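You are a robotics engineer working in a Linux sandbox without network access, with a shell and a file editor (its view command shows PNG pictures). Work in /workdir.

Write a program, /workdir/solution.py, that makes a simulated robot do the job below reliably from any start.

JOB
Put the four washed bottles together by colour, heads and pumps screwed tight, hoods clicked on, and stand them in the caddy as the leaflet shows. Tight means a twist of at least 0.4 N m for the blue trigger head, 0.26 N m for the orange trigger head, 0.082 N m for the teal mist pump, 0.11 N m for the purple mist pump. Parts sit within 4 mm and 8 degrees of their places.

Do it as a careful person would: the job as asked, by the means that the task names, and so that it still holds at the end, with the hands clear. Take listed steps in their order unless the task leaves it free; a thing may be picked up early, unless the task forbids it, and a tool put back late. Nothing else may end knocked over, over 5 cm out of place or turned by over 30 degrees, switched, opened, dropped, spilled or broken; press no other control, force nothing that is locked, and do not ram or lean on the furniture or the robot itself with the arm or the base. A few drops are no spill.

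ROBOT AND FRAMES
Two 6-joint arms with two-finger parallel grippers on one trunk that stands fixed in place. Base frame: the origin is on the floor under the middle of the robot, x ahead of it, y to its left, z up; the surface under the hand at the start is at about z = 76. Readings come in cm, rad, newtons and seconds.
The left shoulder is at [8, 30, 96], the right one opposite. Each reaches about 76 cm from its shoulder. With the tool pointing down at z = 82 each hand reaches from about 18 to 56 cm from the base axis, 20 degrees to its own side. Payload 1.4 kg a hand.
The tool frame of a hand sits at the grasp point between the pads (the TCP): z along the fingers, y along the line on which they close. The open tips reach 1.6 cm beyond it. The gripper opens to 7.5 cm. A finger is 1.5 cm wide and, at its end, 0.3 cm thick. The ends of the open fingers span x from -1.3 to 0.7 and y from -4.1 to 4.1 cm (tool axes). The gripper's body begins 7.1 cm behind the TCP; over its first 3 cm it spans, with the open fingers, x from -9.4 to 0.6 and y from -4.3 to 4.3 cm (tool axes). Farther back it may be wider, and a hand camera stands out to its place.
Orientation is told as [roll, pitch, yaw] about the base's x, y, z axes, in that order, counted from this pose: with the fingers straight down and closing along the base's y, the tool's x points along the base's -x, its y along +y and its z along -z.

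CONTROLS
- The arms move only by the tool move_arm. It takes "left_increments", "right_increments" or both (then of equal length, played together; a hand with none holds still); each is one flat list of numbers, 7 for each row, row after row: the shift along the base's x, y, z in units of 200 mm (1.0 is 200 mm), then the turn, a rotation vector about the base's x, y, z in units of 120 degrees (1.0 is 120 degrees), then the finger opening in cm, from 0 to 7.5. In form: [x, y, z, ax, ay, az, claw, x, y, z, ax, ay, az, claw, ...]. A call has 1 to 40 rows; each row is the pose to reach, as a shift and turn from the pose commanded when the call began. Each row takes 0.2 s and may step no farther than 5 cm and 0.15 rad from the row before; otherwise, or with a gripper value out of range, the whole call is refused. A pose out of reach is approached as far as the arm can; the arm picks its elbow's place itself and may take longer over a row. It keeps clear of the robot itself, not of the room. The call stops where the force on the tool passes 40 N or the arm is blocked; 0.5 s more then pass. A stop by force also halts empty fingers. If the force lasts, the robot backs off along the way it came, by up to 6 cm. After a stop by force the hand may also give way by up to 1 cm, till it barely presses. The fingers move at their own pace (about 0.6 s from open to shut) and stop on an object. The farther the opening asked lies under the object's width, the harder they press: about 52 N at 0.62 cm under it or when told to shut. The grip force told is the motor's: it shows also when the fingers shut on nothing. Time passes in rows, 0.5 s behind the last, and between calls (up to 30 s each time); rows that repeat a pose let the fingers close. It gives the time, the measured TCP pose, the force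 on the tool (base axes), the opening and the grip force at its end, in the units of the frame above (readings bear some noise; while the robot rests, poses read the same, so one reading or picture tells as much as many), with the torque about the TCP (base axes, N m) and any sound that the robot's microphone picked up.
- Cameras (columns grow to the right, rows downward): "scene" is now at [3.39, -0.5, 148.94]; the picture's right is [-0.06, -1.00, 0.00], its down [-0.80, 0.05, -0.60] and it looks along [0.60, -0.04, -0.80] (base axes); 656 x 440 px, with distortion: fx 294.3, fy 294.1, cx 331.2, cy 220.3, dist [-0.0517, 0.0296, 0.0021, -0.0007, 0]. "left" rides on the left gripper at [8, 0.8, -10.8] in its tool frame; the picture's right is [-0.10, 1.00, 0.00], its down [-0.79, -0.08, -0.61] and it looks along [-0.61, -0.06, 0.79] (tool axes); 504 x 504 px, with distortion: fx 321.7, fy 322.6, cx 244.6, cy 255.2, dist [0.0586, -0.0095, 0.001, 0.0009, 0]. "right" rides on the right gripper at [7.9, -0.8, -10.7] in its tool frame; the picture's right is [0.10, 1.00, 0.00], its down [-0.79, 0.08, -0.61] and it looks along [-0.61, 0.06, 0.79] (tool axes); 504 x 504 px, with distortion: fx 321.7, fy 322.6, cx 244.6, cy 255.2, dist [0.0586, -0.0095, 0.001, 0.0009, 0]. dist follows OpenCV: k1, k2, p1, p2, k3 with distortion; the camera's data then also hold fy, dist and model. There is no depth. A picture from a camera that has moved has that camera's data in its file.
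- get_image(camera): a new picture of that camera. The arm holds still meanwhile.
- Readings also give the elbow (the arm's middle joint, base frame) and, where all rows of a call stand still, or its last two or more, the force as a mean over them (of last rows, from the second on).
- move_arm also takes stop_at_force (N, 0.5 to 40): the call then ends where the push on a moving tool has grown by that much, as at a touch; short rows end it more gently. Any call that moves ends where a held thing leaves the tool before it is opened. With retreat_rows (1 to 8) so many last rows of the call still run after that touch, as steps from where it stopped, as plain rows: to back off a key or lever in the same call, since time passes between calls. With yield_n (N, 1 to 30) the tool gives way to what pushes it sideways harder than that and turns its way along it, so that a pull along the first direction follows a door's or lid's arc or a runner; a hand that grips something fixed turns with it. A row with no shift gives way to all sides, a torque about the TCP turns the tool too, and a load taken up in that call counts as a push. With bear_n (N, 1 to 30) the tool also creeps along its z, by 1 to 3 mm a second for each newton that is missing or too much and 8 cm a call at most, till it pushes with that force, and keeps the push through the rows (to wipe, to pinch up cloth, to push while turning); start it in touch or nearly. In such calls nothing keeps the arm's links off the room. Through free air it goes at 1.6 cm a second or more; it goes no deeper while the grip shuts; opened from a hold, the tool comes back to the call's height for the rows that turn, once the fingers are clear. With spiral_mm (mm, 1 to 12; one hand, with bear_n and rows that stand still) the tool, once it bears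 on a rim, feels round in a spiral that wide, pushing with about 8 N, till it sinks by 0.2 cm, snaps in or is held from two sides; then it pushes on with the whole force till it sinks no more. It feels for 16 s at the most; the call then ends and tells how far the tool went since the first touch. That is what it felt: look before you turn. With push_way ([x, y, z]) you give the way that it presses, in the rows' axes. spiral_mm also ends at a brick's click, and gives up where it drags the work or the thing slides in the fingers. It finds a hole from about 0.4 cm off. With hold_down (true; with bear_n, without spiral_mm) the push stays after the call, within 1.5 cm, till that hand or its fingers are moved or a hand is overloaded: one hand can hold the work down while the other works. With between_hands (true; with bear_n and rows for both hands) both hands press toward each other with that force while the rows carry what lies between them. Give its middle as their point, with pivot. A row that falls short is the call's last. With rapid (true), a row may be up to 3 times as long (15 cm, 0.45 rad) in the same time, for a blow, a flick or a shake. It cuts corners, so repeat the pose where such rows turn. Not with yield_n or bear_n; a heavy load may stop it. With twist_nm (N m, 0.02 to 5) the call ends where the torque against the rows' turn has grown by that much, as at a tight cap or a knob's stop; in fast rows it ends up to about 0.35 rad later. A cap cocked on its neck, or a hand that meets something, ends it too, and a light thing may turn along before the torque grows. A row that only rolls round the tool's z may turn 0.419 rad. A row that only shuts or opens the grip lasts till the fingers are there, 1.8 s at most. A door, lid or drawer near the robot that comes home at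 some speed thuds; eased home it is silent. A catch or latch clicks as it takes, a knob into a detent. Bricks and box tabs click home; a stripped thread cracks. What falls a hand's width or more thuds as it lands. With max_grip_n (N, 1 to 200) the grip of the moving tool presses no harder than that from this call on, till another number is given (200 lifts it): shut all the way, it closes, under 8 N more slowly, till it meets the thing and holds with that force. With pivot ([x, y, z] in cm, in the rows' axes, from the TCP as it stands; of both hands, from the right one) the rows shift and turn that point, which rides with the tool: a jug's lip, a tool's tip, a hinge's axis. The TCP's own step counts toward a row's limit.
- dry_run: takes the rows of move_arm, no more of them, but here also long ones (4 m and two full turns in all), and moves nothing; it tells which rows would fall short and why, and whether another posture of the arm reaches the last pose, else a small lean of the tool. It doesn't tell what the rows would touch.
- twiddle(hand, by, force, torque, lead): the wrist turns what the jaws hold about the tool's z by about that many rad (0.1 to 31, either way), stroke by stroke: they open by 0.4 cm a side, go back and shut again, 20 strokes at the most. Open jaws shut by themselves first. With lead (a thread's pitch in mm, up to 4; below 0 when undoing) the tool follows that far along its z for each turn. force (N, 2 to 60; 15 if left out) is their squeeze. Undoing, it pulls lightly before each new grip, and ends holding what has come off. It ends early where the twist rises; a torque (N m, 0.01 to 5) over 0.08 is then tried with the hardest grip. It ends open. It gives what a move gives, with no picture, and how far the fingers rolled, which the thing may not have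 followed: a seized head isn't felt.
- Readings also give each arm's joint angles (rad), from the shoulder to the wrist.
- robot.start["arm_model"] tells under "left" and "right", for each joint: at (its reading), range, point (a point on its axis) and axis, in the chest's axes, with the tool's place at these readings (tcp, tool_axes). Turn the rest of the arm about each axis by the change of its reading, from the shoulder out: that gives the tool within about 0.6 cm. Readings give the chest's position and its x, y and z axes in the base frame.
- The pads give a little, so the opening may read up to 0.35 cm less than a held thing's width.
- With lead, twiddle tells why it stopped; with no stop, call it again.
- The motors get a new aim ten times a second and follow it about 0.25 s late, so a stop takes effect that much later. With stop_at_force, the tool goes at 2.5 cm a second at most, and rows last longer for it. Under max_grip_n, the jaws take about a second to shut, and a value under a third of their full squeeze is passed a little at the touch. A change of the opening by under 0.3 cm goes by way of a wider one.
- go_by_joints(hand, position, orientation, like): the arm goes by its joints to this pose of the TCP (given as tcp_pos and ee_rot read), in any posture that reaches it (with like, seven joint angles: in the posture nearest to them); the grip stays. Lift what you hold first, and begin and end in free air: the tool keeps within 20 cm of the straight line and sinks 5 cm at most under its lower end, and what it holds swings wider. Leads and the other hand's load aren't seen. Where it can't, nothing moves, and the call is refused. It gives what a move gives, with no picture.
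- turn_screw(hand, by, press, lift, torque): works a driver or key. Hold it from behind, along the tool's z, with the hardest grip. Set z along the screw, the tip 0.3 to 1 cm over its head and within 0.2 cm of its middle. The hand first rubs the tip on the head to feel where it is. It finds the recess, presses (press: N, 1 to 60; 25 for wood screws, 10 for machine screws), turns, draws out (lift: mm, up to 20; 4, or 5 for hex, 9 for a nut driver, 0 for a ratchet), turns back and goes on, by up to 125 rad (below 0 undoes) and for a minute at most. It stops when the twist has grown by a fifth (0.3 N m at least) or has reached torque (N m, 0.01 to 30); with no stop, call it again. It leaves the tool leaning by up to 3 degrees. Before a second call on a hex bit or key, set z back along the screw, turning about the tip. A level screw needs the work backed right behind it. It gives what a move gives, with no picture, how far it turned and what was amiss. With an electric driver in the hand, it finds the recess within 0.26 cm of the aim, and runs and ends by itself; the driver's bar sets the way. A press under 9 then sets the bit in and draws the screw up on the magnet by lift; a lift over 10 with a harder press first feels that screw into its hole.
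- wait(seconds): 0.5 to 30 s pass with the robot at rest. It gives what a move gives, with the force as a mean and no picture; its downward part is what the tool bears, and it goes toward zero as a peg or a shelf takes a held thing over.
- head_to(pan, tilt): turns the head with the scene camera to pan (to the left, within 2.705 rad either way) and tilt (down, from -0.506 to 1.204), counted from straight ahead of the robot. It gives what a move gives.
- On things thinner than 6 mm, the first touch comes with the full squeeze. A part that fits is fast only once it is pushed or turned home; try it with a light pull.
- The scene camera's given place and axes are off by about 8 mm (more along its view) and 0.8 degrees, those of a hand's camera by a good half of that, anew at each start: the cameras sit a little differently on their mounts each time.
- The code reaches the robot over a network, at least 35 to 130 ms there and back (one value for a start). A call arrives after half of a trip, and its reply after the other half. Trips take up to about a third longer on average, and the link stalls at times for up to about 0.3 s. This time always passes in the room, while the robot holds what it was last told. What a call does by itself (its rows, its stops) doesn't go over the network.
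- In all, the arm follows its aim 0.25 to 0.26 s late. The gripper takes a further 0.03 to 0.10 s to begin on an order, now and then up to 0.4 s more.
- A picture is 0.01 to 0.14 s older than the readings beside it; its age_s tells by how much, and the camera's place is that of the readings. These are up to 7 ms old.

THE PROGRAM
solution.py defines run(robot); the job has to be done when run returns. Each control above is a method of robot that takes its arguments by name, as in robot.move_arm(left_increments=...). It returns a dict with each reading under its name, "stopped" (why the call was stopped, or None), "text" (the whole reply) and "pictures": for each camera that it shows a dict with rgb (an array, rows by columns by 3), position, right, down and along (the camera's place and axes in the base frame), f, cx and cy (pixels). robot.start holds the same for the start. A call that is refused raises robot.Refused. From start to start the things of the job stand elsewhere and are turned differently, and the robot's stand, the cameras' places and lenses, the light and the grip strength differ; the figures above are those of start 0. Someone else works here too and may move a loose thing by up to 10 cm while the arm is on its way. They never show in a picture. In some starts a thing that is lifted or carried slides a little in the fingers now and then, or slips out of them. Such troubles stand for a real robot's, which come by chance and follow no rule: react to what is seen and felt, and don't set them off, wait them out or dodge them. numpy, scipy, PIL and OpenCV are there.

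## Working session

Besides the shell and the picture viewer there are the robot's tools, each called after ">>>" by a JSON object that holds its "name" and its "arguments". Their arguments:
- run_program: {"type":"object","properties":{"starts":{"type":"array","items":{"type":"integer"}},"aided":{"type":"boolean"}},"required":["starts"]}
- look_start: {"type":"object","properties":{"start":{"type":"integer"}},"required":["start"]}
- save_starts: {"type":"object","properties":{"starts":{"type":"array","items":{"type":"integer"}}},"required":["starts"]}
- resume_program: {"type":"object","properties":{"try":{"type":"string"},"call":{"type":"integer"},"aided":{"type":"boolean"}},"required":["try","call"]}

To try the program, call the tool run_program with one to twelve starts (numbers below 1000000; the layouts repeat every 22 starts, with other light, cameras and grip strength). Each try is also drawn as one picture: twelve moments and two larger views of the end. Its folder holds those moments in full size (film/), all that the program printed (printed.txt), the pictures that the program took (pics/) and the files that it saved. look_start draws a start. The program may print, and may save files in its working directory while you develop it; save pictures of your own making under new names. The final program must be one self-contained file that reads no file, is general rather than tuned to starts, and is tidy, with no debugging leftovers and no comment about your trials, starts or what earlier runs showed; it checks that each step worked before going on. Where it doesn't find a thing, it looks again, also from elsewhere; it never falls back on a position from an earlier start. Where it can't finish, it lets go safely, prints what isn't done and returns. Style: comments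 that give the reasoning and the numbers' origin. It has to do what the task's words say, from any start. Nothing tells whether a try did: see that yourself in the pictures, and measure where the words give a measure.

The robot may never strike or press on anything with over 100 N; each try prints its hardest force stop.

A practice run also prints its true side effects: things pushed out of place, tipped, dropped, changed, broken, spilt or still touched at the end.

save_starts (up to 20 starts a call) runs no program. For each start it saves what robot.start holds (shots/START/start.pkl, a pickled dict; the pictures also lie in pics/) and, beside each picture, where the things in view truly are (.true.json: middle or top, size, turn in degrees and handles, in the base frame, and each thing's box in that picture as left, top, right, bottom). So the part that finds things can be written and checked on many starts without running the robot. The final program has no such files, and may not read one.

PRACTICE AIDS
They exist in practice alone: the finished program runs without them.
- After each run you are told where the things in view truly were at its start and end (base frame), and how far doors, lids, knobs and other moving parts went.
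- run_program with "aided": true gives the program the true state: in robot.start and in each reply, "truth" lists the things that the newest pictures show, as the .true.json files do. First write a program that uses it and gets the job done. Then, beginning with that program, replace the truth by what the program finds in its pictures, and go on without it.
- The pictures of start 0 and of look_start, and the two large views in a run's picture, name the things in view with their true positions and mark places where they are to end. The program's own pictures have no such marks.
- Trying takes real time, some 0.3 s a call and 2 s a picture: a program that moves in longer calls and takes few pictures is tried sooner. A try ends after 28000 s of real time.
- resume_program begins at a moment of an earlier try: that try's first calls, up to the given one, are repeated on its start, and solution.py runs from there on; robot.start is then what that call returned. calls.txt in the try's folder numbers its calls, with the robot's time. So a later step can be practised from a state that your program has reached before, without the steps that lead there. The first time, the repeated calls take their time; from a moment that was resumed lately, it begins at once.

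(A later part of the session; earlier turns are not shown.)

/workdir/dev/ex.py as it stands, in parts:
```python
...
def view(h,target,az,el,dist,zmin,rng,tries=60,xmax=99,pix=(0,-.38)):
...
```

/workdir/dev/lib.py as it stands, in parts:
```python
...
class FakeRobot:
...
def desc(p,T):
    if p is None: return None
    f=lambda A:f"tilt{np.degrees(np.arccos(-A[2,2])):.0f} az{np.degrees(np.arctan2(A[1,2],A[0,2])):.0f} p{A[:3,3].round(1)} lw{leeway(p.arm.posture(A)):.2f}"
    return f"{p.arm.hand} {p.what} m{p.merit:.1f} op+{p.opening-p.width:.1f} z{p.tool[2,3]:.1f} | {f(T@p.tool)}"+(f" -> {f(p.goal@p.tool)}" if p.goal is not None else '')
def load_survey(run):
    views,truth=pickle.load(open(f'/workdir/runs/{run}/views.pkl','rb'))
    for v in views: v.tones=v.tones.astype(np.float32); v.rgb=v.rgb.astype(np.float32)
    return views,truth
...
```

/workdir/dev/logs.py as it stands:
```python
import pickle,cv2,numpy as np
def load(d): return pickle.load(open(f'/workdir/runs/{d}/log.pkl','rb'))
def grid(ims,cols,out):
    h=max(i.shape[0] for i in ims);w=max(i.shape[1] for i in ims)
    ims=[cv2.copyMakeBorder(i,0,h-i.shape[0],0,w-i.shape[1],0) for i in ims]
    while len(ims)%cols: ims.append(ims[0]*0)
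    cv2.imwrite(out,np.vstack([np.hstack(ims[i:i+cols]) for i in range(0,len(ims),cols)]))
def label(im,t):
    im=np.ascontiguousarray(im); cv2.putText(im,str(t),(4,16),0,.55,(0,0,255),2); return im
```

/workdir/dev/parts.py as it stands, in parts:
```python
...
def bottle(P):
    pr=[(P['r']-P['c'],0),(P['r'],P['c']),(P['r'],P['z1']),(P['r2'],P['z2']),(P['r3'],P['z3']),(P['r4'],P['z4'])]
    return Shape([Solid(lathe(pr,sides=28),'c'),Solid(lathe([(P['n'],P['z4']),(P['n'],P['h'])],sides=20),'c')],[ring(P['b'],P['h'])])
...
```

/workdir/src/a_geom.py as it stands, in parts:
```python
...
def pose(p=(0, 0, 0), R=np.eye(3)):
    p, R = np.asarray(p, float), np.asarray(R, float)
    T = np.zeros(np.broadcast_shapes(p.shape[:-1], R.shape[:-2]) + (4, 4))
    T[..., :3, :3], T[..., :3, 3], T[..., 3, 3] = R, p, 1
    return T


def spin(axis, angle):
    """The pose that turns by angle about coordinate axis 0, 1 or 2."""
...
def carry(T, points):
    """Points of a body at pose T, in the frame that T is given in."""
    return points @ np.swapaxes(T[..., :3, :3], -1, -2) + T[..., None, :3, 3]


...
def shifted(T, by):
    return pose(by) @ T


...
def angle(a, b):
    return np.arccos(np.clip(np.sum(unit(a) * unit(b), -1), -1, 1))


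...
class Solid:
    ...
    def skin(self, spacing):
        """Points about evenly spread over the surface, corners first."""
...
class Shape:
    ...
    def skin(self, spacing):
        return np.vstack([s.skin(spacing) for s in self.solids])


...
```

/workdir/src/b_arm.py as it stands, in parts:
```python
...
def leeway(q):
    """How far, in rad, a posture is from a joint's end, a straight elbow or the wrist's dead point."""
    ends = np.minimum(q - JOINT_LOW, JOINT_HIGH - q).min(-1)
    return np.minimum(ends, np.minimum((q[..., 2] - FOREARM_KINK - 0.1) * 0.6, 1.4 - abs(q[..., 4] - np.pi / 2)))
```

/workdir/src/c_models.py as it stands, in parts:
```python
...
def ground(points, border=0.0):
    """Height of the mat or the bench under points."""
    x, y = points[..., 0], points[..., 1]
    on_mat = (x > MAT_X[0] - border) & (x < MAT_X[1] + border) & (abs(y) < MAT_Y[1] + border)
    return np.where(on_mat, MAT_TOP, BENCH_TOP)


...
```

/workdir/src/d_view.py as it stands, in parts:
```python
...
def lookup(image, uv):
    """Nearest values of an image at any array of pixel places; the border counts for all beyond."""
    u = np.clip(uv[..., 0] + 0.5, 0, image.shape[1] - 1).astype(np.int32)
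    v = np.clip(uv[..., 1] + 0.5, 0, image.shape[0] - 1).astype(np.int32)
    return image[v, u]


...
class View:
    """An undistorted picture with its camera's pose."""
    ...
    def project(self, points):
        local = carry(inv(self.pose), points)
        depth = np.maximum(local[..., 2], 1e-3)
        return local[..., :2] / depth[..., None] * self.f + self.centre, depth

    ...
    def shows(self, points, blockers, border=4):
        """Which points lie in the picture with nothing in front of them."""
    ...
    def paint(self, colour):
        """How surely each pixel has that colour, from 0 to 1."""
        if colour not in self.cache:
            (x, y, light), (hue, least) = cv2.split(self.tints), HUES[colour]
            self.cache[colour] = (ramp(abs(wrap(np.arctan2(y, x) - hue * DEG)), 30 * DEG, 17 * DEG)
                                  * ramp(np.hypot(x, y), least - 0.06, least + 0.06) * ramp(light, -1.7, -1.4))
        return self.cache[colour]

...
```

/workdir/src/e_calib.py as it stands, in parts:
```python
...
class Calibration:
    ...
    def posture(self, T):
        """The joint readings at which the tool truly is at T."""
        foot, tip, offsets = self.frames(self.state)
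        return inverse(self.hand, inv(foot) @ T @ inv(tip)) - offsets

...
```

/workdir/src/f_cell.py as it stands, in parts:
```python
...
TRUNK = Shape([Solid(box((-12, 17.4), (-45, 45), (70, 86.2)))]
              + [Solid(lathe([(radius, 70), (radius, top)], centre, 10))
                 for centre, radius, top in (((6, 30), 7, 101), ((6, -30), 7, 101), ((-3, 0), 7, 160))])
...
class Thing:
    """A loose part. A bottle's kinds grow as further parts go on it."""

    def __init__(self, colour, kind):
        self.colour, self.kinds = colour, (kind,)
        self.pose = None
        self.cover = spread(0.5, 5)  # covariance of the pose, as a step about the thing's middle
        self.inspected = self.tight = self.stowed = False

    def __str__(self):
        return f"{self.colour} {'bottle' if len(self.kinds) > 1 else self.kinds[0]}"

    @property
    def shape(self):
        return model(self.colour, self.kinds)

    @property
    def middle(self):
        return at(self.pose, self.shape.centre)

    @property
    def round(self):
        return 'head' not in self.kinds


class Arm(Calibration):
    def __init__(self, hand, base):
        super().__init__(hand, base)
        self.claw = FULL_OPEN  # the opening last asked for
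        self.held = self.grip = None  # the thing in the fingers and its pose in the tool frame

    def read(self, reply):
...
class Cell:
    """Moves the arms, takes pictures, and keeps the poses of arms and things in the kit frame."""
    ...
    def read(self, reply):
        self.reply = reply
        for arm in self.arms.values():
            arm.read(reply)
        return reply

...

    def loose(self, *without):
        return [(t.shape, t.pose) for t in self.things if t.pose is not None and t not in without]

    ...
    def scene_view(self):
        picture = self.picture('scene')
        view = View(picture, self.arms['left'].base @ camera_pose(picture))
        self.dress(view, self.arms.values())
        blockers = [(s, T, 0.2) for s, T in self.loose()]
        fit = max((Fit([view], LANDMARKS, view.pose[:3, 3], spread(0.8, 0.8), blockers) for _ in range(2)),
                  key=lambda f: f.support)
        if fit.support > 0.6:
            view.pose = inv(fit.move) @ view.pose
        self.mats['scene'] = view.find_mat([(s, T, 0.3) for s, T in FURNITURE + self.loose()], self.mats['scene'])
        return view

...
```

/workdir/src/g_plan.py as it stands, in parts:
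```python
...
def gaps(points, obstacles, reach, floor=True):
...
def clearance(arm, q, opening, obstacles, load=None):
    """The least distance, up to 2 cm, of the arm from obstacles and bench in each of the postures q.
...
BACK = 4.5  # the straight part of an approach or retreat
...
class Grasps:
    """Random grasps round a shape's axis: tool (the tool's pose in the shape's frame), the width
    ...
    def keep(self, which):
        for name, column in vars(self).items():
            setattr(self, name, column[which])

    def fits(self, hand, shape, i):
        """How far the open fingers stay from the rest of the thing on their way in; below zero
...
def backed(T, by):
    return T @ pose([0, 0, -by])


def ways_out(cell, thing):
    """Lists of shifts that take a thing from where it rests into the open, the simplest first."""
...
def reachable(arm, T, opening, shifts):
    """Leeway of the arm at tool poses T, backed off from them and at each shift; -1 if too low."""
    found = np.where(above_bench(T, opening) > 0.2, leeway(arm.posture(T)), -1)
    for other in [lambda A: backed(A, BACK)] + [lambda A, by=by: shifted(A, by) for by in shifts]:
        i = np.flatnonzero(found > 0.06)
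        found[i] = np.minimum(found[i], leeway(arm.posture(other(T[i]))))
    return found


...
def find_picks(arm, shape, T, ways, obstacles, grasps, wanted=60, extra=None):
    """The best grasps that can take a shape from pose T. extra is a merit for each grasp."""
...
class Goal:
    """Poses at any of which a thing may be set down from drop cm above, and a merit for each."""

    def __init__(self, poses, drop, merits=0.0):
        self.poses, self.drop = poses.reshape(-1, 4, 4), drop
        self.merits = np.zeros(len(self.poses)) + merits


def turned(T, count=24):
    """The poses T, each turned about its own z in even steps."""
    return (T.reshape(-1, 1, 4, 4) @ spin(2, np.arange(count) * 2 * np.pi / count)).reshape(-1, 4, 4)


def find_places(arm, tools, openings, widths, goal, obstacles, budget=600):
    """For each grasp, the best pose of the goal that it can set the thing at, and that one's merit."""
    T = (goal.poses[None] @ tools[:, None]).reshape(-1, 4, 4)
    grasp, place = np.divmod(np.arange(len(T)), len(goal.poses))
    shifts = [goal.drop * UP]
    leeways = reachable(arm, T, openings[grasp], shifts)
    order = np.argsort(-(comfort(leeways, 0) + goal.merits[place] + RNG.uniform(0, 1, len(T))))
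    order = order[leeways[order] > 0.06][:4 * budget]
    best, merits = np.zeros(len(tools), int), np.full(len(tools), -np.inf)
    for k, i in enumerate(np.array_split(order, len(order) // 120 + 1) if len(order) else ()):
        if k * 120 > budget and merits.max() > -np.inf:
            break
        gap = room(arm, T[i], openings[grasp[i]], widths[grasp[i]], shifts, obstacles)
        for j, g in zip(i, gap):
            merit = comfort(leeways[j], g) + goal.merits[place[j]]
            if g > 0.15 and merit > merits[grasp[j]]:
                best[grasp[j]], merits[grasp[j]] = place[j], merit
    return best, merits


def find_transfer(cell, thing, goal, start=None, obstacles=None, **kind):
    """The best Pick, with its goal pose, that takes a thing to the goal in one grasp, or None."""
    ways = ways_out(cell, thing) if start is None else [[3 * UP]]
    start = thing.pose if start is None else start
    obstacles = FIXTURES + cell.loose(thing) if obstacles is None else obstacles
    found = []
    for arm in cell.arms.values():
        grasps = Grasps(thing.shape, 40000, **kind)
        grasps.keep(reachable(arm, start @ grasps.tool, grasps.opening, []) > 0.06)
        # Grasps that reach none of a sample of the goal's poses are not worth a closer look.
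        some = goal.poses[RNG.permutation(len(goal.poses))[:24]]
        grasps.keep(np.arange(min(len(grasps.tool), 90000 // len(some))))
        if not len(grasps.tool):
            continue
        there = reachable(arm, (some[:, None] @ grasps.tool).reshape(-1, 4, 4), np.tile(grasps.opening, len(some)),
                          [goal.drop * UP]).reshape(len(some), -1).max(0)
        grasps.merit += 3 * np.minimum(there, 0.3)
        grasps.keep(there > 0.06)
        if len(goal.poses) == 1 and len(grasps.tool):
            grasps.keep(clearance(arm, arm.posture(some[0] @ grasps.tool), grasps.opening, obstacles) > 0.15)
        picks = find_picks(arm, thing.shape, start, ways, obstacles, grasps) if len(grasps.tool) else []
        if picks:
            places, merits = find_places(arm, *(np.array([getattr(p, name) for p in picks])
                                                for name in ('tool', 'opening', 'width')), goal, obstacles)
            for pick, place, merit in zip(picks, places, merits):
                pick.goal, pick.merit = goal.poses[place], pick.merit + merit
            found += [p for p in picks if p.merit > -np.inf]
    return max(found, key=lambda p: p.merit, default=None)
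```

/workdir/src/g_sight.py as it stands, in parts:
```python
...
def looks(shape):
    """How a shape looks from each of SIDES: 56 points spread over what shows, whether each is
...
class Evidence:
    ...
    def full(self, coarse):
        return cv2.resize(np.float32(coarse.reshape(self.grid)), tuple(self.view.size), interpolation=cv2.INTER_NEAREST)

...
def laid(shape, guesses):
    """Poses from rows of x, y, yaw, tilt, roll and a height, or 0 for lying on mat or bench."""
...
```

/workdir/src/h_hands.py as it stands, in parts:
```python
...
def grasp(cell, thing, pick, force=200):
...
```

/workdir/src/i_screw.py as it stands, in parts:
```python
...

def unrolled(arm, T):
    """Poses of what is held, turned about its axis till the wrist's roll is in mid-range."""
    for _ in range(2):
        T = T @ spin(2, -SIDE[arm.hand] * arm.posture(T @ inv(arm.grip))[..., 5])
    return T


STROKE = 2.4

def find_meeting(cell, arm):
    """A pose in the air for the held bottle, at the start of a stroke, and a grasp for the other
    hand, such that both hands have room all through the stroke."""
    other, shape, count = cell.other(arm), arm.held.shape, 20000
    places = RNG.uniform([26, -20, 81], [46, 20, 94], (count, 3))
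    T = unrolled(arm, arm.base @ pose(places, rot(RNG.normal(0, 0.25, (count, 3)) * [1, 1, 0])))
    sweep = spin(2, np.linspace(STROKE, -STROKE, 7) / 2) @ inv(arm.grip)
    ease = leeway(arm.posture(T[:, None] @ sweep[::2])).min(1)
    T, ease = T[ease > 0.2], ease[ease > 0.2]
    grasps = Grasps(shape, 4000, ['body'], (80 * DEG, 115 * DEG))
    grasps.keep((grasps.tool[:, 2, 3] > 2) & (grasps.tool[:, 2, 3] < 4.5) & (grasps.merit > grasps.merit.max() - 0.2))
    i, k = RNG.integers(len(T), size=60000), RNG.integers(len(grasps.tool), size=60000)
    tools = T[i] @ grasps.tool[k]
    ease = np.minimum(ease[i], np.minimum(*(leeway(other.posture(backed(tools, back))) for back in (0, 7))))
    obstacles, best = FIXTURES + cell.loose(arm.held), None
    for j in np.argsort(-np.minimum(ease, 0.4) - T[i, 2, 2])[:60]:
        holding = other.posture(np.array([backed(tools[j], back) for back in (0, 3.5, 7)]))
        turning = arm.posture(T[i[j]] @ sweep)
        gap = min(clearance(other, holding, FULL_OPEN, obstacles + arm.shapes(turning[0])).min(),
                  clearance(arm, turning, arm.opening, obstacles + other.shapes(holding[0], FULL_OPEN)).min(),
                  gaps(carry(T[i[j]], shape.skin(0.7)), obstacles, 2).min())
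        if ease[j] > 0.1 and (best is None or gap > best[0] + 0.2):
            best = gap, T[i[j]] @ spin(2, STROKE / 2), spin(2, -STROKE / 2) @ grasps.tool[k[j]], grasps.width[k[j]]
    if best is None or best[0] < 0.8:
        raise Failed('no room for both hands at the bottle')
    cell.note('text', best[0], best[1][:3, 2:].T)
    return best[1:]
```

```bash
cd /workdir; cat > dev/w1.py <<'EOF'
from lib import *
def cp(s,name='surveyed',run=None):
    run=run or glob.glob(f'/workdir/runs/02[012]_start{s}')[0].split('/')[-1]
    n,st,extra=pickle.load(open(f'/workdir/runs/{run}/cp_{name}.pkl','rb'))
    cell=Cell(FakeRobot(s%22)); vars(cell).update(st); cell.read(extra['reply']); return cell,run
def agree(cell,view,thing,T):
    towards=at(inv(T),view.pose[:3,3])-thing.shape.centre
    points,white,_=(t[np.argmax(SIDES@towards)] for t in looks(thing.shape))
    points=carry(T,points[~white]); n=len(points)
    points=points[view.shows(points,[(s,A,.3) for s,A in FURNITURE+cell.loose(thing)+[(TRAY,TRAY_POSE)]])]
    return len(points)/n,len(points),lookup(view.paint(thing.colour),view.project(points)[0]).mean() if len(points) else 0
if __name__=='__main__':
  R=[];att=[]
  for s in range(22):
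    if s==15: continue
    cell,run=cp(s); views,_=load_survey(run)
    for t in cell.things:
        if t.pose[2,2]<.9: att.append(f"{s}:{t.colour[0]}{t.kinds[0][:2]} t{np.degrees(np.arccos(t.pose[2,2])):.0f} r{np.degrees(np.arctan2(t.pose[2,1],-t.pose[2,0])):.0f} p{t.pose[:3,3].round(1)}")
        for k,v in enumerate(views):
            sh,n,a=agree(cell,v,t,t.pose); u=RNG.uniform(0,7)
            if n>=8 and sh>.4:
                b=agree(cell,v,t,shifted(t.pose,3*np.array([np.cos(u),np.sin(u),0])))
                R.append((a,b[2],s,k,str(t),n,norm(v.pose[:3,3]-t.middle)))
  R.sort(); print(len(R)); [print(np.round(r[:2],2),*r[2:6],round(r[6])) for r in R[:14]]
  print(np.percentile([r[0] for r in R],[1,5,25,50]),np.percentile([r[1] for r in R],[25,50,75,90]))
  print('\n'.join(att))
EOF
cd dev; python w1.py
```

```text
685
[0.25 0.  ] 12 3 purple body 14 78
[0.37 0.  ] 6 3 purple body 12 79
[0.38 0.  ] 12 4 purple body 19 73
[0.4 0. ] 1 0 orange head 15 95
[0.42 0.16] 4 3 blue body 27 94
[0.44 0.07] 9 0 orange head 26 100
[0.45 0.18] 18 3 orange body 16 90
[0.47 0.24] 0 3 blue body 18 71
[0.48 0.01] 14 0 purple body 30 99
[0.49 0.  ] 13 0 orange head 19 100
[0.49 0.13] 7 3 blue body 11 68
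[0.49 0.04] 12 0 purple body 28 102
[0.49 0.19] 9 2 blue body 16 37
[0.5  0.26] 20 1 orange head 23 98
[0.47 0.6  0.79 0.89] [0.   0.09 0.28 0.45]
0:ohe t88 r-71 p[ 10.7 -31.3  78.4]
1:bhe t102 r-91 p[  4.2 -20.3  78.8]
2:tbo t90 r59 p[14.6  7.9 78. ]
2:bhe t100 r-96 p[  9.5 -13.6  78.6]
2:ohe t109 r95 p[  9.5 -29.3  78.6]
3:ohe t91 r-78 p[ 10.  -30.7  78.4]
4:tho t88 r-102 p[-20.4 -12.3  77.2]
4:ohe t102 r-90 p[ 20.9 -47.9  78.5]
5:bhe t102 r-94 p[  2.1 -22.7  78.8]
5:obo t102 r93 p[18.6 23.5 79.7]
6:bhe t105 r-90 p[  1.3 -23.9  79. ]
6:ohe t102 r-90 p[  2.5 -30.8  78.7]
7:bhe t103 r-88 p[  4.2 -23.2  78.7]
7:ohe t107 r-91 p[  2.9 -38.   78.5]
8:bhe t103 r-90 p[  0.6 -24.2  78.7]
8:ohe t94 r-90 p[ -5.4 -40.3  77.9]
9:pho t87 r48 p[-20.4 -25.9  77.1]
9:bbo t89 r36 p[17.6 16.6 78.9]
9:ohe t101 r-90 p[  3.4 -39.3  77.8]
10:bhe t102 r-94 p[  9.  -15.8  78.7]
10:ohe t80 r-94 p[ 10.6 -35.4  78.6]
11:ohe t103 r-90 p[ -1.4 -35.6  78.8]
12:pbo t90 r93 p[14.4 12.7 77.7]
12:bhe t103 r-90 p[  1.1 -24.4  78.8]
12:obo t102 r101 p[ 0.7 41.5 79.8]
12:ohe t103 r-90 p[  2.3 -37.5  78.8]
13:ohe t107 r-98 p[  5.8 -52.3  78.5]
14:pbo t91 r-76 p[14.1 27.  78. ]
14:bhe t43 r-180 p[  2.5 -19.9  84. ]
14:ohe t95 r-82 p[  0.5 -34.5  78.6]
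16:ohe t80 r-90 p[ 10.8 -35.1  78.4]
17:bhe t103 r-89 p[  1.8 -23.8  78.6]
18:bbo t89 r117 p[-6.4 43.2 79. ]
18:bhe t104 r-90 p[ 10.2 -21.   78.7]
18:ohe t102 r-90 p[ -1.4 -36.4  78.7]
19:ohe t102 r-90 p[  3.4 -31.1  78.6]
20:ohe t178 r-154 p[-15.7 -40.9  81.3]
21:ohe t102 r-90 p[  2.1 -33.   78.8]
```

```bash
cd /workdir; python - <<'EOF'
import re
p='src/g_plan.py'; s=open(p).read()
old=s[s.index('def find_transfer('):]
new='''def serving(arm, grasps, poses, shifts):
    """For each of some poses of a thing and each grasp, the arm's leeway there."""
    T = (poses[:, None] @ grasps.tool).reshape(-1, 4, 4)
    return reachable(arm, T, np.tile(grasps.opening, len(poses)), shifts).reshape(len(poses), -1)


def keep_serving(arm, grasps, goal, obstacles):
    """Grasps that reach none of a sample of the goal's poses are not worth a closer look."""
    some = goal.poses[RNG.permutation(len(goal.poses))[:24]]
    grasps.keep(np.arange(min(len(grasps.tool), 90000 // len(some))))
    there = serving(arm, grasps, some, [goal.drop * UP]).max(0, initial=-1)
    grasps.merit += 3 * np.minimum(there, 0.3)
    grasps.keep(there > 0.06)
    if len(goal.poses) == 1 and len(grasps.tool):
        grasps.keep(clearance(arm, arm.posture(some[0] @ grasps.tool), grasps.opening, obstacles) > 0.15)


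def find_transfer(cell, thing, goal):
    """The best Pick, with its goal pose, that takes a thing to the goal in one grasp, or None."""
    ways, obstacles, found = ways_out(cell, thing), FIXTURES + cell.loose(thing), []
    for arm in cell.free_arms() if len(goal.poses) else ():
        grasps = Grasps(thing.shape, 40000, lean=goal.lean)
        grasps.keep(reachable(arm, thing.pose @ grasps.tool, grasps.opening, []) > 0.06)
        if len(grasps.tool):
            keep_serving(arm, grasps, goal, obstacles)
        picks = find_picks(arm, thing.shape, thing.pose, ways, obstacles, grasps) if len(grasps.tool) else []
        if picks:
            places, merits = find_places(arm, *(np.array([getattr(p, name) for p in picks])
                                                for name in ('tool', 'opening', 'width')), goal, obstacles)
            for pick, place, merit in zip(picks, places, merits):
                pick.goal, pick.merit = goal.poses[place], pick.merit + merit
            found += [p for p in picks if p.merit > -np.inf]
    return max(found, key=lambda p: p.merit, default=None)


def find_place(cell, arm, goal):
    """The best pose of the goal for what an arm holds, or None."""
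    if len(goal.poses) and angle(-arm.grip[:3, 2], UP) < goal.lean[1] + 0.25:
        place, merit = find_places(arm, inv(arm.grip)[None], np.array([arm.wide]), np.array([arm.width]), goal,
                                   FIXTURES + cell.loose(arm.held), least=0.5)
        return goal.poses[place[0]] if merit[0] > -np.inf else None


def on_mat(cell, thing, count, attitudes):
    """Random poses on the mat, each with one of some attitudes (tilt and roll in degrees), and
    how far each stays from everything else."""
    tilt, roll = np.transpose(np.array(attitudes)[RNG.integers(len(attitudes), size=count)]) * DEG
    T = laid(thing.shape, np.c_[RNG.uniform(*zip(MAT_X, MAT_Y, (-np.pi, np.pi)), (count, 3)), tilt, roll, np.zeros(count)])
    # What lies may roll a little, so it stays farther from the mat's edge.
    corners, border = carry(T, thing.shape.corners[::3]), np.where(tilt > 0.1, 2.5, 0.5)
    T = T[ground(corners, -border[:, None]).min(1) == MAT_TOP]
    points = carry(T, thing.shape.skin(1.5))
    gap = np.minimum(gaps(points, FIXTURES + cell.loose(thing), 5, False), gaps(points, [(TRUNK, cell.base)], 5, False))
    # Under a rack there is room, but no way in from above.
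    gap = np.minimum(gap, gaps(points * [1, 1, 0] + 84.2 * UP, [(PUMP_RACK, HOME), (HEAD_RACK, pose(-2.2 * UP))], 5, False)).min(1)
    return T[gap > 1.5], gap[gap > 1.5]


# How each kind rests by itself on the mat, as tilt and roll.
ATTITUDES = {'body': [(0, 0), (0, 0), (90, 0)], 'hood': [(0, 0), (0, 0), (90, 0)],
             'pump': [(99, 0)], 'head': [(102, -90), (102, 90)]}


def stopovers(cell, thing, goal=None):
    """Places to set a thing down on its way, the better the more easily a new grasp takes it on
    to the goal. Standing is always better than lying, since it cannot roll."""
    T, gap = on_mat(cell, thing, 1500, ATTITUDES[thing.kinds[0]])
    T, merits = T[:250], 0.4 * gap[:250] + 3 * T[:250, 2, 2] * (thing.kinds[0] not in TUBE)
    onward = np.zeros(len(T))
    for arm in cell.arms.values() if goal and len(T) else ():
        grasps = Grasps(thing.shape, 12000, lean=goal.lean)
        keep_serving(arm, grasps, goal, FIXTURES + cell.loose(thing))
        grasps.keep(np.argsort(-grasps.merit - RNG.uniform(0, 2, len(grasps.tool)))[:500])
        if len(grasps.tool):
            grasps.keep(grasps.fits(arm.hand, thing.shape, slice(None)) > 0.2)
        if len(grasps.tool):
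            ease = serving(arm, grasps, T, [3 * UP])
            onward = np.maximum(onward, np.minimum((ease > 0.06).sum(1), 1) + np.minimum((ease > 0.2).mean(1), 0.1) * 10)
    merits += 4 * onward
    best = merits >= np.sort(merits)[-120:][:1]
    return Goal(T[best], 3, merits[best])


def stations(cell, bottle):
    """The best places to stand a bottle at for work from straight above, by either hand through
    a whole stroke. Where it stands now counts among them if it is good enough."""
    T, gap = on_mat(cell, bottle, 900, [(0, 0)])
    obstacles = FIXTURES + cell.loose(bottle)
    stays = bottle.standing and abs(bottle.pose[2, 3] - ground(bottle.middle)) < 0.3 and not cell.holder(bottle)
    if stays:
        T, gap = np.r_[[bottle.pose], T], np.r_[gaps(carry(bottle.pose, bottle.shape.skin(1.5)), obstacles, 5, False).min(), gap]
    grip = inv(pose(TOP_GRASP[CLOSURE[bottle.colour]] * UP) @ TOOL_DOWN)
    merits = np.full(len(T), -np.inf)
    for arm in cell.arms.values():
        tools = unrolled(arm, T, grip)[:, None] @ spin(2, np.linspace(-1, 1, 5) * MAT_STROKE / 2) @ inv(grip)
        ease = np.minimum(leeway(arm.posture(tools)), leeway(arm.posture(backed(tools, BACK + 1.5)))).min(1)
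        i = np.flatnonzero(ease > 0.1)[:120]
        if len(i):
            free = clearance(arm, arm.posture(tools[i].reshape(-1, 4, 4)), 4.5, obstacles).reshape(len(i), -1).min(1)
            merit = 10 * np.minimum(ease[i], 0.25) + free + 0.3 * gap[i]
            merits[i] = np.maximum(merits[i], np.where(free > 0.8, merit, -np.inf))
    stays = stays and merits[0] > max(merits.max() - 1.2, 0)
    best = np.flatnonzero(merits > max(merits.max() - 1, 0))[:16]
    return stays, T[best], merits[best]
'''
s=s.replace(old,new)
s=s.replace('''    def __init__(self, poses, drop, merits=0.0):
        self.poses, self.drop = poses.reshape(-1, 4, 4), drop
''','''    def __init__(self, poses, drop, merits=0.0, lean=(-np.pi, np.pi)):
        self.poses, self.drop, self.lean = poses.reshape(-1, 4, 4), drop, lean
''')
s=s.replace('''"""Poses at any of which a thing may be set down from drop cm above, and a merit for each."""''','''"""Poses at any of which a thing may be set down from drop cm above, a merit for each, and the
    range of the grasp's lean that the work there allows."""''')
s=s.replace('''def find_places(arm, tools, openings, widths, goal, obstacles, budget=600):
    """For each grasp, the best pose of the goal that it can set the thing at, and that one's merit."""''','''def find_places(arm, tools, openings, widths, goal, obstacles, least=1.0):
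    """For each grasp, the best pose of the goal that it can set the thing at, and that one's merit.
    least scales the margins that are asked for."""''')
s=s.replace("order = order[leeways[order] > 0.06][:4 * budget]","order = order[leeways[order] > 0.06 * least][:2400]").replace("if k * 120 > budget and merits","if k > 5 and merits").replace("if g > 0.15 and merit > merits[grasp[j]]","if g > 0.22 * least and merit > merits[grasp[j]]")
s=s.replace("i = np.flatnonzero(found > 0.06)\n        found[i] = np.minimum(found[i], leeway","i = np.flatnonzero(found > 0.03)\n        found[i] = np.minimum(found[i], leeway")
s=s.replace('''def stations(cell, bottle):''','''TOP_GRASP = {'pump': LOOSE['pump'] + 0.7, 'head': LOOSE['head'] + 4.4}  # the TCP above a bottle's bottom
MAT_STROKE = 3.4  # most of the wrist's roll


def unrolled(arm, T, grip):
    """Poses of a thing held with that grip, turned about its axis till the wrist's roll is in mid-range."""
    for _ in range(2):
        T = T @ spin(2, -SIDE[arm.hand] * arm.posture(T @ inv(grip))[..., 5])
    return T


def stations(cell, bottle):''')
open(p,'w').write(s)
p='src/i_screw.py'; s=open(p).read()
s=s[:s.index('def unrolled')]+s[s.index('STROKE = 2.4'):]
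s=s.replace("[1, 1, 0])))\n    sweep","[1, 1, 0])), arm.grip)\n    sweep")
open(p,'w').write(s)
p='src/f_cell.py'; s=open(p).read()
s=s.replace('''    @property
    def round(self):''','''    @property
    def standing(self):
        return self.pose[2, 2] > 0.99

    @property
    def round(self):''')
s=s.replace('''    def loose(self, *without):''','''    def free_arms(self):
        return [arm for arm in self.arms.values() if not arm.held]

    def holder(self, thing):
        return next((arm for arm in self.arms.values() if arm.held is thing), None)

    def part(self, colour, kind):
        """That part, or None once it is on its bottle."""
        return next((t for t in self.things if (t.colour, t.kinds[0]) == (colour, kind)), None)

    @property
    def base(self):
        return self.arms['left'].base

    def loose(self, *without):''')
s=s.replace("View(picture, self.arms['left'].base @ camera_pose","View(picture, self.base @ camera_pose")
open(p,'w').write(s)
EOF
cat > dev/w2.py <<'EOF'
from w1 import *
def sim_move(cell,th,goal):
    for k in range(4):
        t=time.time(); p=find_transfer(cell,th,goal); direct=p is not None
        if not direct: p=find_transfer(cell,th,stopovers(cell,th,goal))
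        if p is None: print('   FAIL',th,th.pose[:3,3]); return False
        if VERB or not direct or p.merit<8: print('  ',th,'' if direct else 'STOP',desc(p,th.pose),f'w{len(p.shifts)} {time.time()-t:.1f}s')
        th.pose=p.goal
        if direct: return True
VERB='-v' in sys.argv
def job(s):
    cell,run=cp(s); print('start',s)
    for c,k in CLOSURE.items():
        b,cl=cell.part(c,'body'),cell.part(c,k)
        stays,T,m=stations(cell,b)
        if not len(T): print('   no station',c); continue
        if VERB: print('  st',stays,len(T),m.max().round(1),T[:,:2,3].min(0),T[:,:2,3].max(0))
        if not stays and not sim_move(cell,b,Goal(turned(T,8),3,np.repeat(m,8))): continue
        if not sim_move(cell,cl,Goal(turned(b.pose@pose([0,0,LOOSE[k]]),48),TUBE[k]+1.75)): continue
        b.pose=cl.pose@pose([0,0,-LOOSE[k]]); b.kinds+=(k,); cell.things.remove(cl)
        if k=='pump':
            h=cell.part(c,'hood')
            if not sim_move(cell,h,Goal(turned(b.pose@pose([0,0,HOOD_SEAT])),2.8,lean=(0,0))): continue
            b.kinds+=('hood',); cell.things.remove(h)
        G=pose([0,HOLES[c][0],CADDY_FLOOR])@spin(2,np.pi/2)
        sim_move(cell,b,Goal(turned(G) if b.round else G,4.1))
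if __name__=='__main__':
    for s in sys.argv[1:]:
        if s[0]!='-': job(int(s))
EOF
cd dev; time python w2.py 0 -v
```

```text
start 0
  st True 16 6.0 [-14.76 -32.19] [-11.05  13.11]
   teal pump  right collar m10.5 op+1.4 z1.8 | tilt45 az-14 p[ -4.5 -19.9  86.4] lw0.87 -> tilt45 az64 p[-15.    5.9  86.7] lw1.00 w1 3.2s
   teal hood  left hood m10.6 op+2.2 z2.0 | tilt1 az10 p[-13.9 -13.4  78.8] lw0.25 -> tilt0 az-137 p[-14.7   6.4  88. ] lw0.53 w1 1.9s
   teal bottle  right body m11.6 op+2.2 z5.5 | tilt33 az84 p[-14.8   6.1  82.3] lw0.83 -> tilt33 az83 p[-0.   2.5 82.9] lw0.41 w1 2.0s
  st True 16 6.0 [-14.6  -35.64] [-8.2 35. ]
   purple pump  left collar m9.8 op+2.2 z1.6 | tilt67 az-82 p[ -4.1 -26.2  86.1] lw0.37 -> tilt67 az51 p[-8.3 34.4 86.5] lw0.42 w1 1.2s
   purple hood STOP left hood m22.7 op+2.2 z2.4 | tilt46 az-102 p[-16.1 -22.9  79.2] lw0.47 -> tilt46 az8 p[-11.1   1.8  79. ] lw0.72 w1 2.8s
   purple hood  left hood m10.9 op+2.2 z2.3 | tilt0 az0 p[-10.6   1.8  78.9] lw0.43 -> tilt0 az-139 p[-7.8 35.1 88.3] lw0.54 w1 1.4s
   purple bottle  left body m11.3 op+2.2 z4.8 | tilt50 az33 p[-8.3 34.7 81.7] lw0.46 -> tilt50 az26 p[-0.5 -3.1 82.2] lw0.47 w1 1.3s
  st False 16 5.7 [-13.15  12.75] [-9.67 31.41]
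   blue body  right body m17.2 op+1.9 z5.0 | tilt53 az56 p[-7.7 21.5 81.8] lw0.57 -> tilt53 az63 p[-12.7  29.4  81.6] lw0.34 w1 2.4s
   blue head  right shroud m11.2 op+2.2 z4.3 | tilt67 az1 p[  6.4 -20.   90.9] lw0.93 -> tilt68 az67 p[-12.6  29.4  91.8] lw0.52 w1 1.4s
   blue bottle  left shroud m11.2 op+2.2 z15.0 | tilt36 az67 p[-12.4  29.8  91.6] lw0.51 -> tilt36 az-90 p[-0.  10.  92.4] lw0.34 w1 1.3s
  st False 16 5.8 [-13.69 -33.08] [-7.85 33.37]
   orange body  left body m17.4 op+2.2 z4.7 | tilt54 az-60 p[ 0.6 35.8 81.3] lw0.46 -> tilt54 az-63 p[-13.4  29.5  81.3] lw0.47 w1 1.5s
   FAIL orange head [ 10.66 -31.31  78.39]
real	0m23.844s
user	0m22.043s
sys	0m1.559s
```

```bash
cd /workdir; python - <<'EOF'
p='src/g_plan.py'; s=open(p).read()
s=s.replace("merit = 10 * np.minimum(ease[i], 0.25) + free + 0.3 * gap[i]","merit = 10 * np.minimum(ease[i], 0.25) + free + 0.3 * gap[i] - 0.03 * abs(T[i, 1, 3] + 3)")
open(p,'w').write(s)
EOF
cd dev; cat > w3.py <<'EOF'
from w2 import *
# heads and other lying things only, with everything of earlier colours gone
for s in map(int,sys.argv[1:]):
    cell,run=cp(s)
    for c,k in CLOSURE.items():
        for th in [t for t in cell.things if t.colour==c]:
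            if th.pose[2,2]<.9:
                t=time.time(); w=ways_out(cell,th)
                goal=Goal(turned(pose([-11,-5,MAT_TOP+(LOOSE[k] if th.kinds[0]==k else 0)]),24),TUBE[k]+1.75 if th.kinds[0]==k else 3)
                p=find_transfer(cell,th,goal); tag='direct'
                if p is None: p=find_transfer(cell,th,stopovers(cell,th,goal)); tag='stop'
                print(s,th,f'ways{len(w)}x{len(w[0]) if w else 0}',tag,desc(p,th.pose),f'{time.time()-t:.0f}s',flush=True)
        cell.things=[t for t in cell.things if t.colour!=c]
EOF
(python w3.py 0 1 2 3 4 5 6 7 8 9 > /tmp/a.txt & python w3.py 10 11 12 13 14 16 17 18 19 20 21 > /tmp/b.txt; wait); cat /tmp/a.txt /tmp/b.txt | cut -c1-190
```

```text
0 orange head ways0x0 stop None 3s
1 blue head ways0x0 stop None 3s
2 teal body ways6x3 stop None 3s
2 blue head ways0x0 stop None 3s
2 orange head ways0x0 stop None 3s
3 orange head ways0x0 stop None 3s
4 teal hood ways1x1 stop None 1s
4 orange head ways1x1 direct right tube m9.6 op+2.2 z-5.6 | tilt63 az25 p[ 23.4 -42.9  79.5] lw0.32 -> tilt56 az-30 p[-10.7  -5.2  81.9] lw0.38 0s
5 blue head ways0x0 stop None 2s
5 orange body ways1x1 stop None 2s
6 blue head ways0x0 stop None 3s
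6 orange head ways0x0 stop None 2s
7 blue head ways0x0 stop None 3s
7 orange head ways7x3 direct right tube m7.9 op+0.6 z-5.7 | tilt61 az38 p[  4.7 -33.   80.3] lw0.47 -> tilt55 az-39 p[-11.2  -4.9  81.8] lw0.45 1s
8 blue head ways0x0 stop None 2s
8 orange head ways1x1 direct right collar m9.6 op+0.9 z0.4 | tilt34 az-73 p[ -5.5 -39.9  78.4] lw0.80 -> tilt61 az-38 p[-11.4  -4.7  87.9] lw0.35 1s
9 purple hood ways1x1 stop None 1s
9 blue body ways1x1 stop None 2s
9 orange head ways1x1 stop right tube m10.0 op+1.4 z-8.5 | tilt27 az25 p[ -2.7 -33.5  79.1] lw0.86 -> tilt27 az91 p[-3.3 17.4 79.9] lw0.62 2s
10 blue head ways0x0 stop None 3s
10 orange head ways0x0 stop None 3s
11 orange head ways1x1 direct right collar m9.4 op+0.6 z1.0 | tilt34 az10 p[ -2.5 -35.8  78.7] lw0.91 -> tilt69 az-33 p[-11.1  -4.9  88.5] lw0.20 0s
12 purple body ways1x1 stop None 2s
12 blue head ways0x0 stop None 2s
12 orange body ways1x1 stop None 2s
12 orange head ways1x1 direct right collar m10.3 op+0.6 z1.3 | tilt47 az3 p[  0.9 -37.4  78.9] lw1.02 -> tilt58 az-27 p[-11.3  -4.8  88.8] lw0.38 1s
13 orange head ways1x1 direct right collar m10.3 op+0.9 z0.6 | tilt47 az-58 p[  5.6 -51.8  78.5] lw0.82 -> tilt62 az-35 p[-11.1  -4.9  88.1] lw0.35 1s
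14 purple body ways1x1 stop None 2s
14 blue head ways0x0 stop None 3s
14 orange head ways0x0 stop None 3s
16 orange head ways0x0 stop None 2s
17 blue head ways0x0 stop None 2s
18 blue body ways1x1 stop None 3s
18 blue head ways0x0 stop None 3s
18 orange head ways7x3 direct right tube m9.5 op+2.2 z-3.8 | tilt56 az10 p[  2.1 -37.8  79.2] lw0.76 -> tilt58 az-19 p[-10.6  -5.2  83.7] lw0.31 1s
19 orange head ways0x0 stop None 2s
20 orange head ways1x1 stop right tube m11.2 op+2.2 z-5.5 | tilt35 az-82 p[-15.9 -41.3  86.8] lw0.42 -> tilt43 az67 p[-8.6 16.6 79.4] lw0.49 2s
21 orange head ways2x3 stop None 3s
```

```bash
cd /workdir/dev; cat > top.py <<'EOF'
from w1 import *
COL={'blue':(220,120,40),'orange':(30,130,240),'teal':(150,170,20),'purple':(200,60,150),'white':(245,245,245),'tube':(200,200,200),'leg':(40,40,40),'dark':(60,60,60),'':(90,90,90)}
def topview(shapes,xs=(-21,24),ys=(-50,-6),sc=8,outline=()):
    W,H=int((ys[1]-ys[0])*sc),int((xs[1]-xs[0])*sc); im=np.full((H,W,3),(110,130,150),np.uint8)
    px=lambda p:np.c_[(ys[1]-p[:,1])*sc,(xs[1]-p[:,0])*sc].round().astype(np.int32)
    cv2.fillConvexPoly(im,cv2.convexHull(px(MAT.corners)),(70,90,120))
    sol=[(carry(T,s.corners),s.paint) for sh,T in shapes for s in sh.solids]
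    for c,p in sorted(sol,key=lambda a:a[0][:,2].mean()):
        h=cv2.convexHull(px(c))
        if p=='grey' or c[:,2].max()>100: cv2.polylines(im,[h],True,(255,255,0),1)
        else: cv2.fillConvexPoly(im,h,COL.get(p,(150,150,150))); cv2.polylines(im,[h],True,(0,0,0),1)
    for sh,T in outline:
        for s in sh.solids: cv2.polylines(im,[cv2.convexHull(px(carry(T,s.corners)))],True,(0,255,0),1)
    return im
if __name__=='__main__':
    ims=[]
    for s in map(int,sys.argv[1:]):
        cell,run=cp(s); ims.append(label(topview(FURNITURE+[(TRAY,TRAY_POSE)]+cell.loose(),(-9,19),(-48,-8),8),f'{s} cx{-cell.base[0,3]:.0f} cy{-cell.base[1,3]:.0f}'))
    grid(ims,4,'/workdir/v/a.png')
EOF
python top.py 0 1 2 3 5 6 7 8 9 10 12 14 16 17 18 19 21 11
```

```text
(no output)
```

View /workdir/v/a.png

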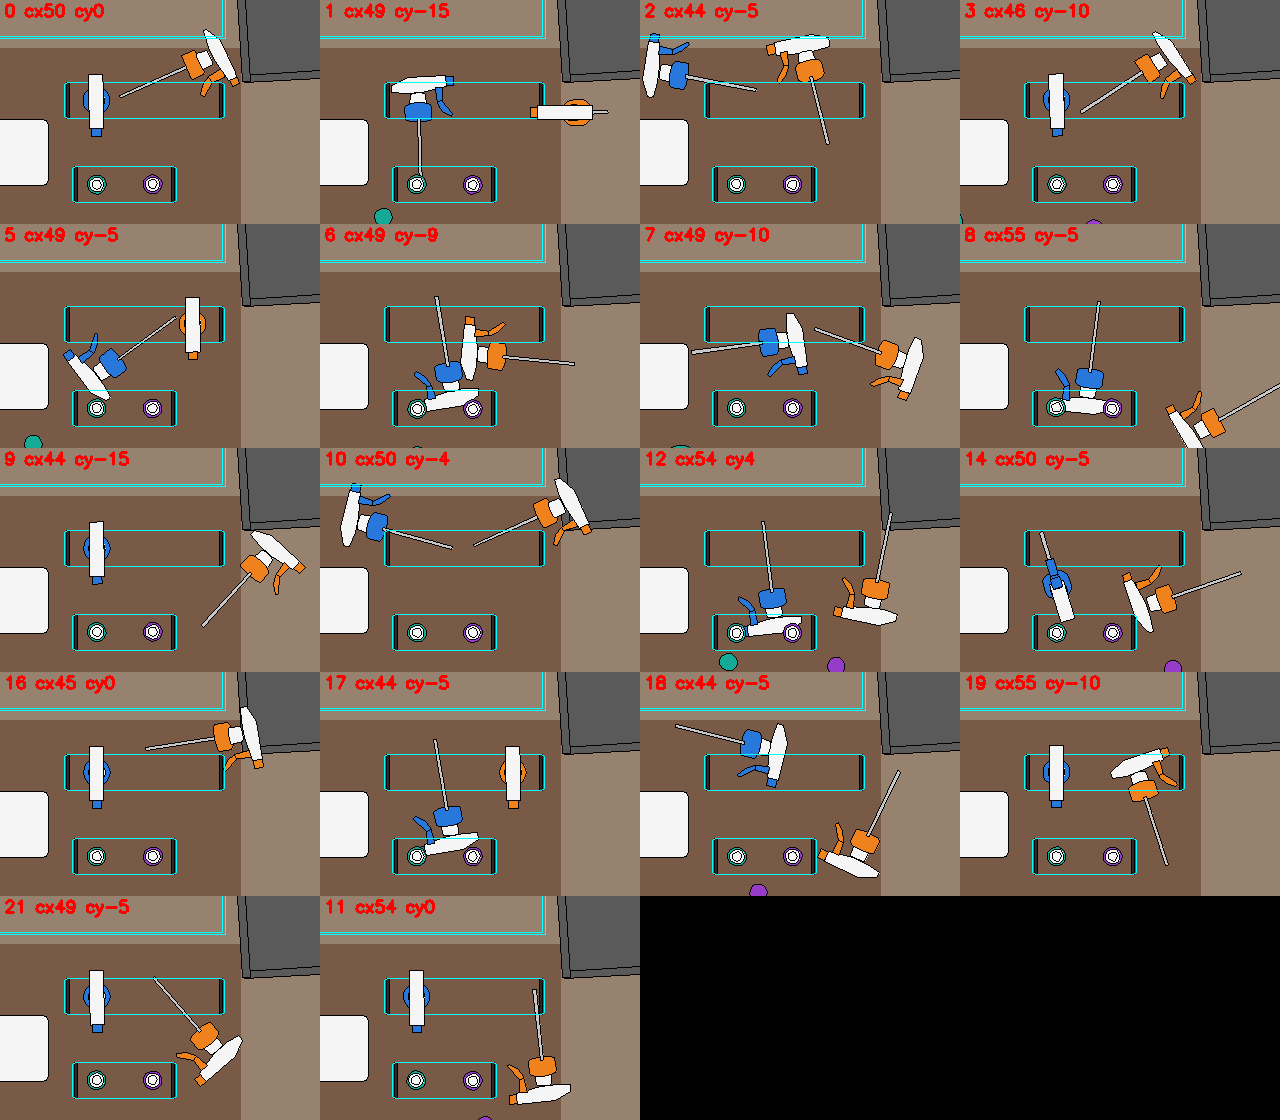

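```bash
cd /workdir; ls runs/015_start15/pics | head -30; python - <<'EOF'
import cv2,glob
fs=sorted(glob.glob('/workdir/runs/015_start15/pics/*.png'))
print(fs[-6:])
EOF
ls runs/017_start15/pics | grep png | tail -22 | tr '\n' ' '; ls runs; cat dev/mont.py
```

```text
102_right.json
102_right.png
107_left.json
107_left.png
115_scene.json
115_scene.png
116_right.json
116_right.png
117_left.json
117_left.png
147_right.json
147_right.png
['/workdir/runs/015_start15/pics/102_right.png', '/workdir/runs/015_start15/pics/107_left.png', '/workdir/runs/015_start15/pics/115_scene.png', '/workdir/runs/015_start15/pics/116_right.png', '/workdir/runs/015_start15/pics/117_left.png', '/workdir/runs/015_start15/pics/147_right.png']
256_right.png 257_right.png 261_right.png 268_right.png 275_right.png 281_left.png 287_scene.png 288_right.png 289_left.png 333_left.png 336_right.png 346_right.png 351_left.png 362_left.png 364_left.png 373_left.png 375_scene.png 003_start2
004_start0
005_start0
006_start13
006_start14
006_start3
007_start3
008_start3
009_start12
009_start13
009_start15
009_start2
009_start20
009_start7
010_start15
011_start11
012_start11
013_start15
014_start15
015_start15
016_start15
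017_start15
018_start0
018_start1
018_start14
018_start2
018_start4
018_start9
019_start1
019_start14
019_start2
019_start20
019_start4
019_start9
020_start0
020_start1
020_start2
020_start3
020_start4
020_start5
020_start6
021_start10
021_start12
021_start13
021_start14
021_start7
021_start8
021_start9
022_start11
022_start16
022_start17
022_start18
022_start19
022_start20
022_start21
import sys,cv2,numpy as np,glob,os
# usage: mont.py out cols scale files...
out,cols,sc=sys.argv[1],int(sys.argv[2]),float(sys.argv[3])
ims=[]
for f in sys.argv[4:]:
    im=cv2.imread(f); im=cv2.resize(im,None,fx=sc,fy=sc,interpolation=cv2.INTER_CUBIC if sc>1 else cv2.INTER_AREA)
    cv2.putText(im,os.path.basename(f)[:-4],(4,16),0,.55,(0,0,255),2); ims.append(im)
h=max(i.shape[0] for i in ims);w=max(i.shape[1] for i in ims)
ims=[cv2.copyMakeBorder(i,0,h-i.shape[0],0,w-i.shape[1],0) for i in ims]
while len(ims)%cols: ims.append(ims[0]*0)
cv2.imwrite(out,np.vstack([np.hstack(ims[i:i+cols]) for i in range(0,len(ims),cols)]))
```

```bash
cd /workdir; python - <<'EOF'
import cv2,numpy as np
def g(f,crop=None,sc=1):
    im=cv2.imread('runs/'+f)
    if crop: x,y,w,h=crop; im=im[y:y+h,x:x+w]
    im=(255*(im/255.)**.45).astype(np.uint8)
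    return cv2.resize(im,(504,504),interpolation=cv2.INTER_CUBIC)
cv2.imwrite('v/a.png',np.hstack([g('015_start15/pics/117_left.png'),g('015_start15/pics/116_right.png'),g('017_start15/pics/281_left.png')]))
EOF
```

```text
(no output)
```

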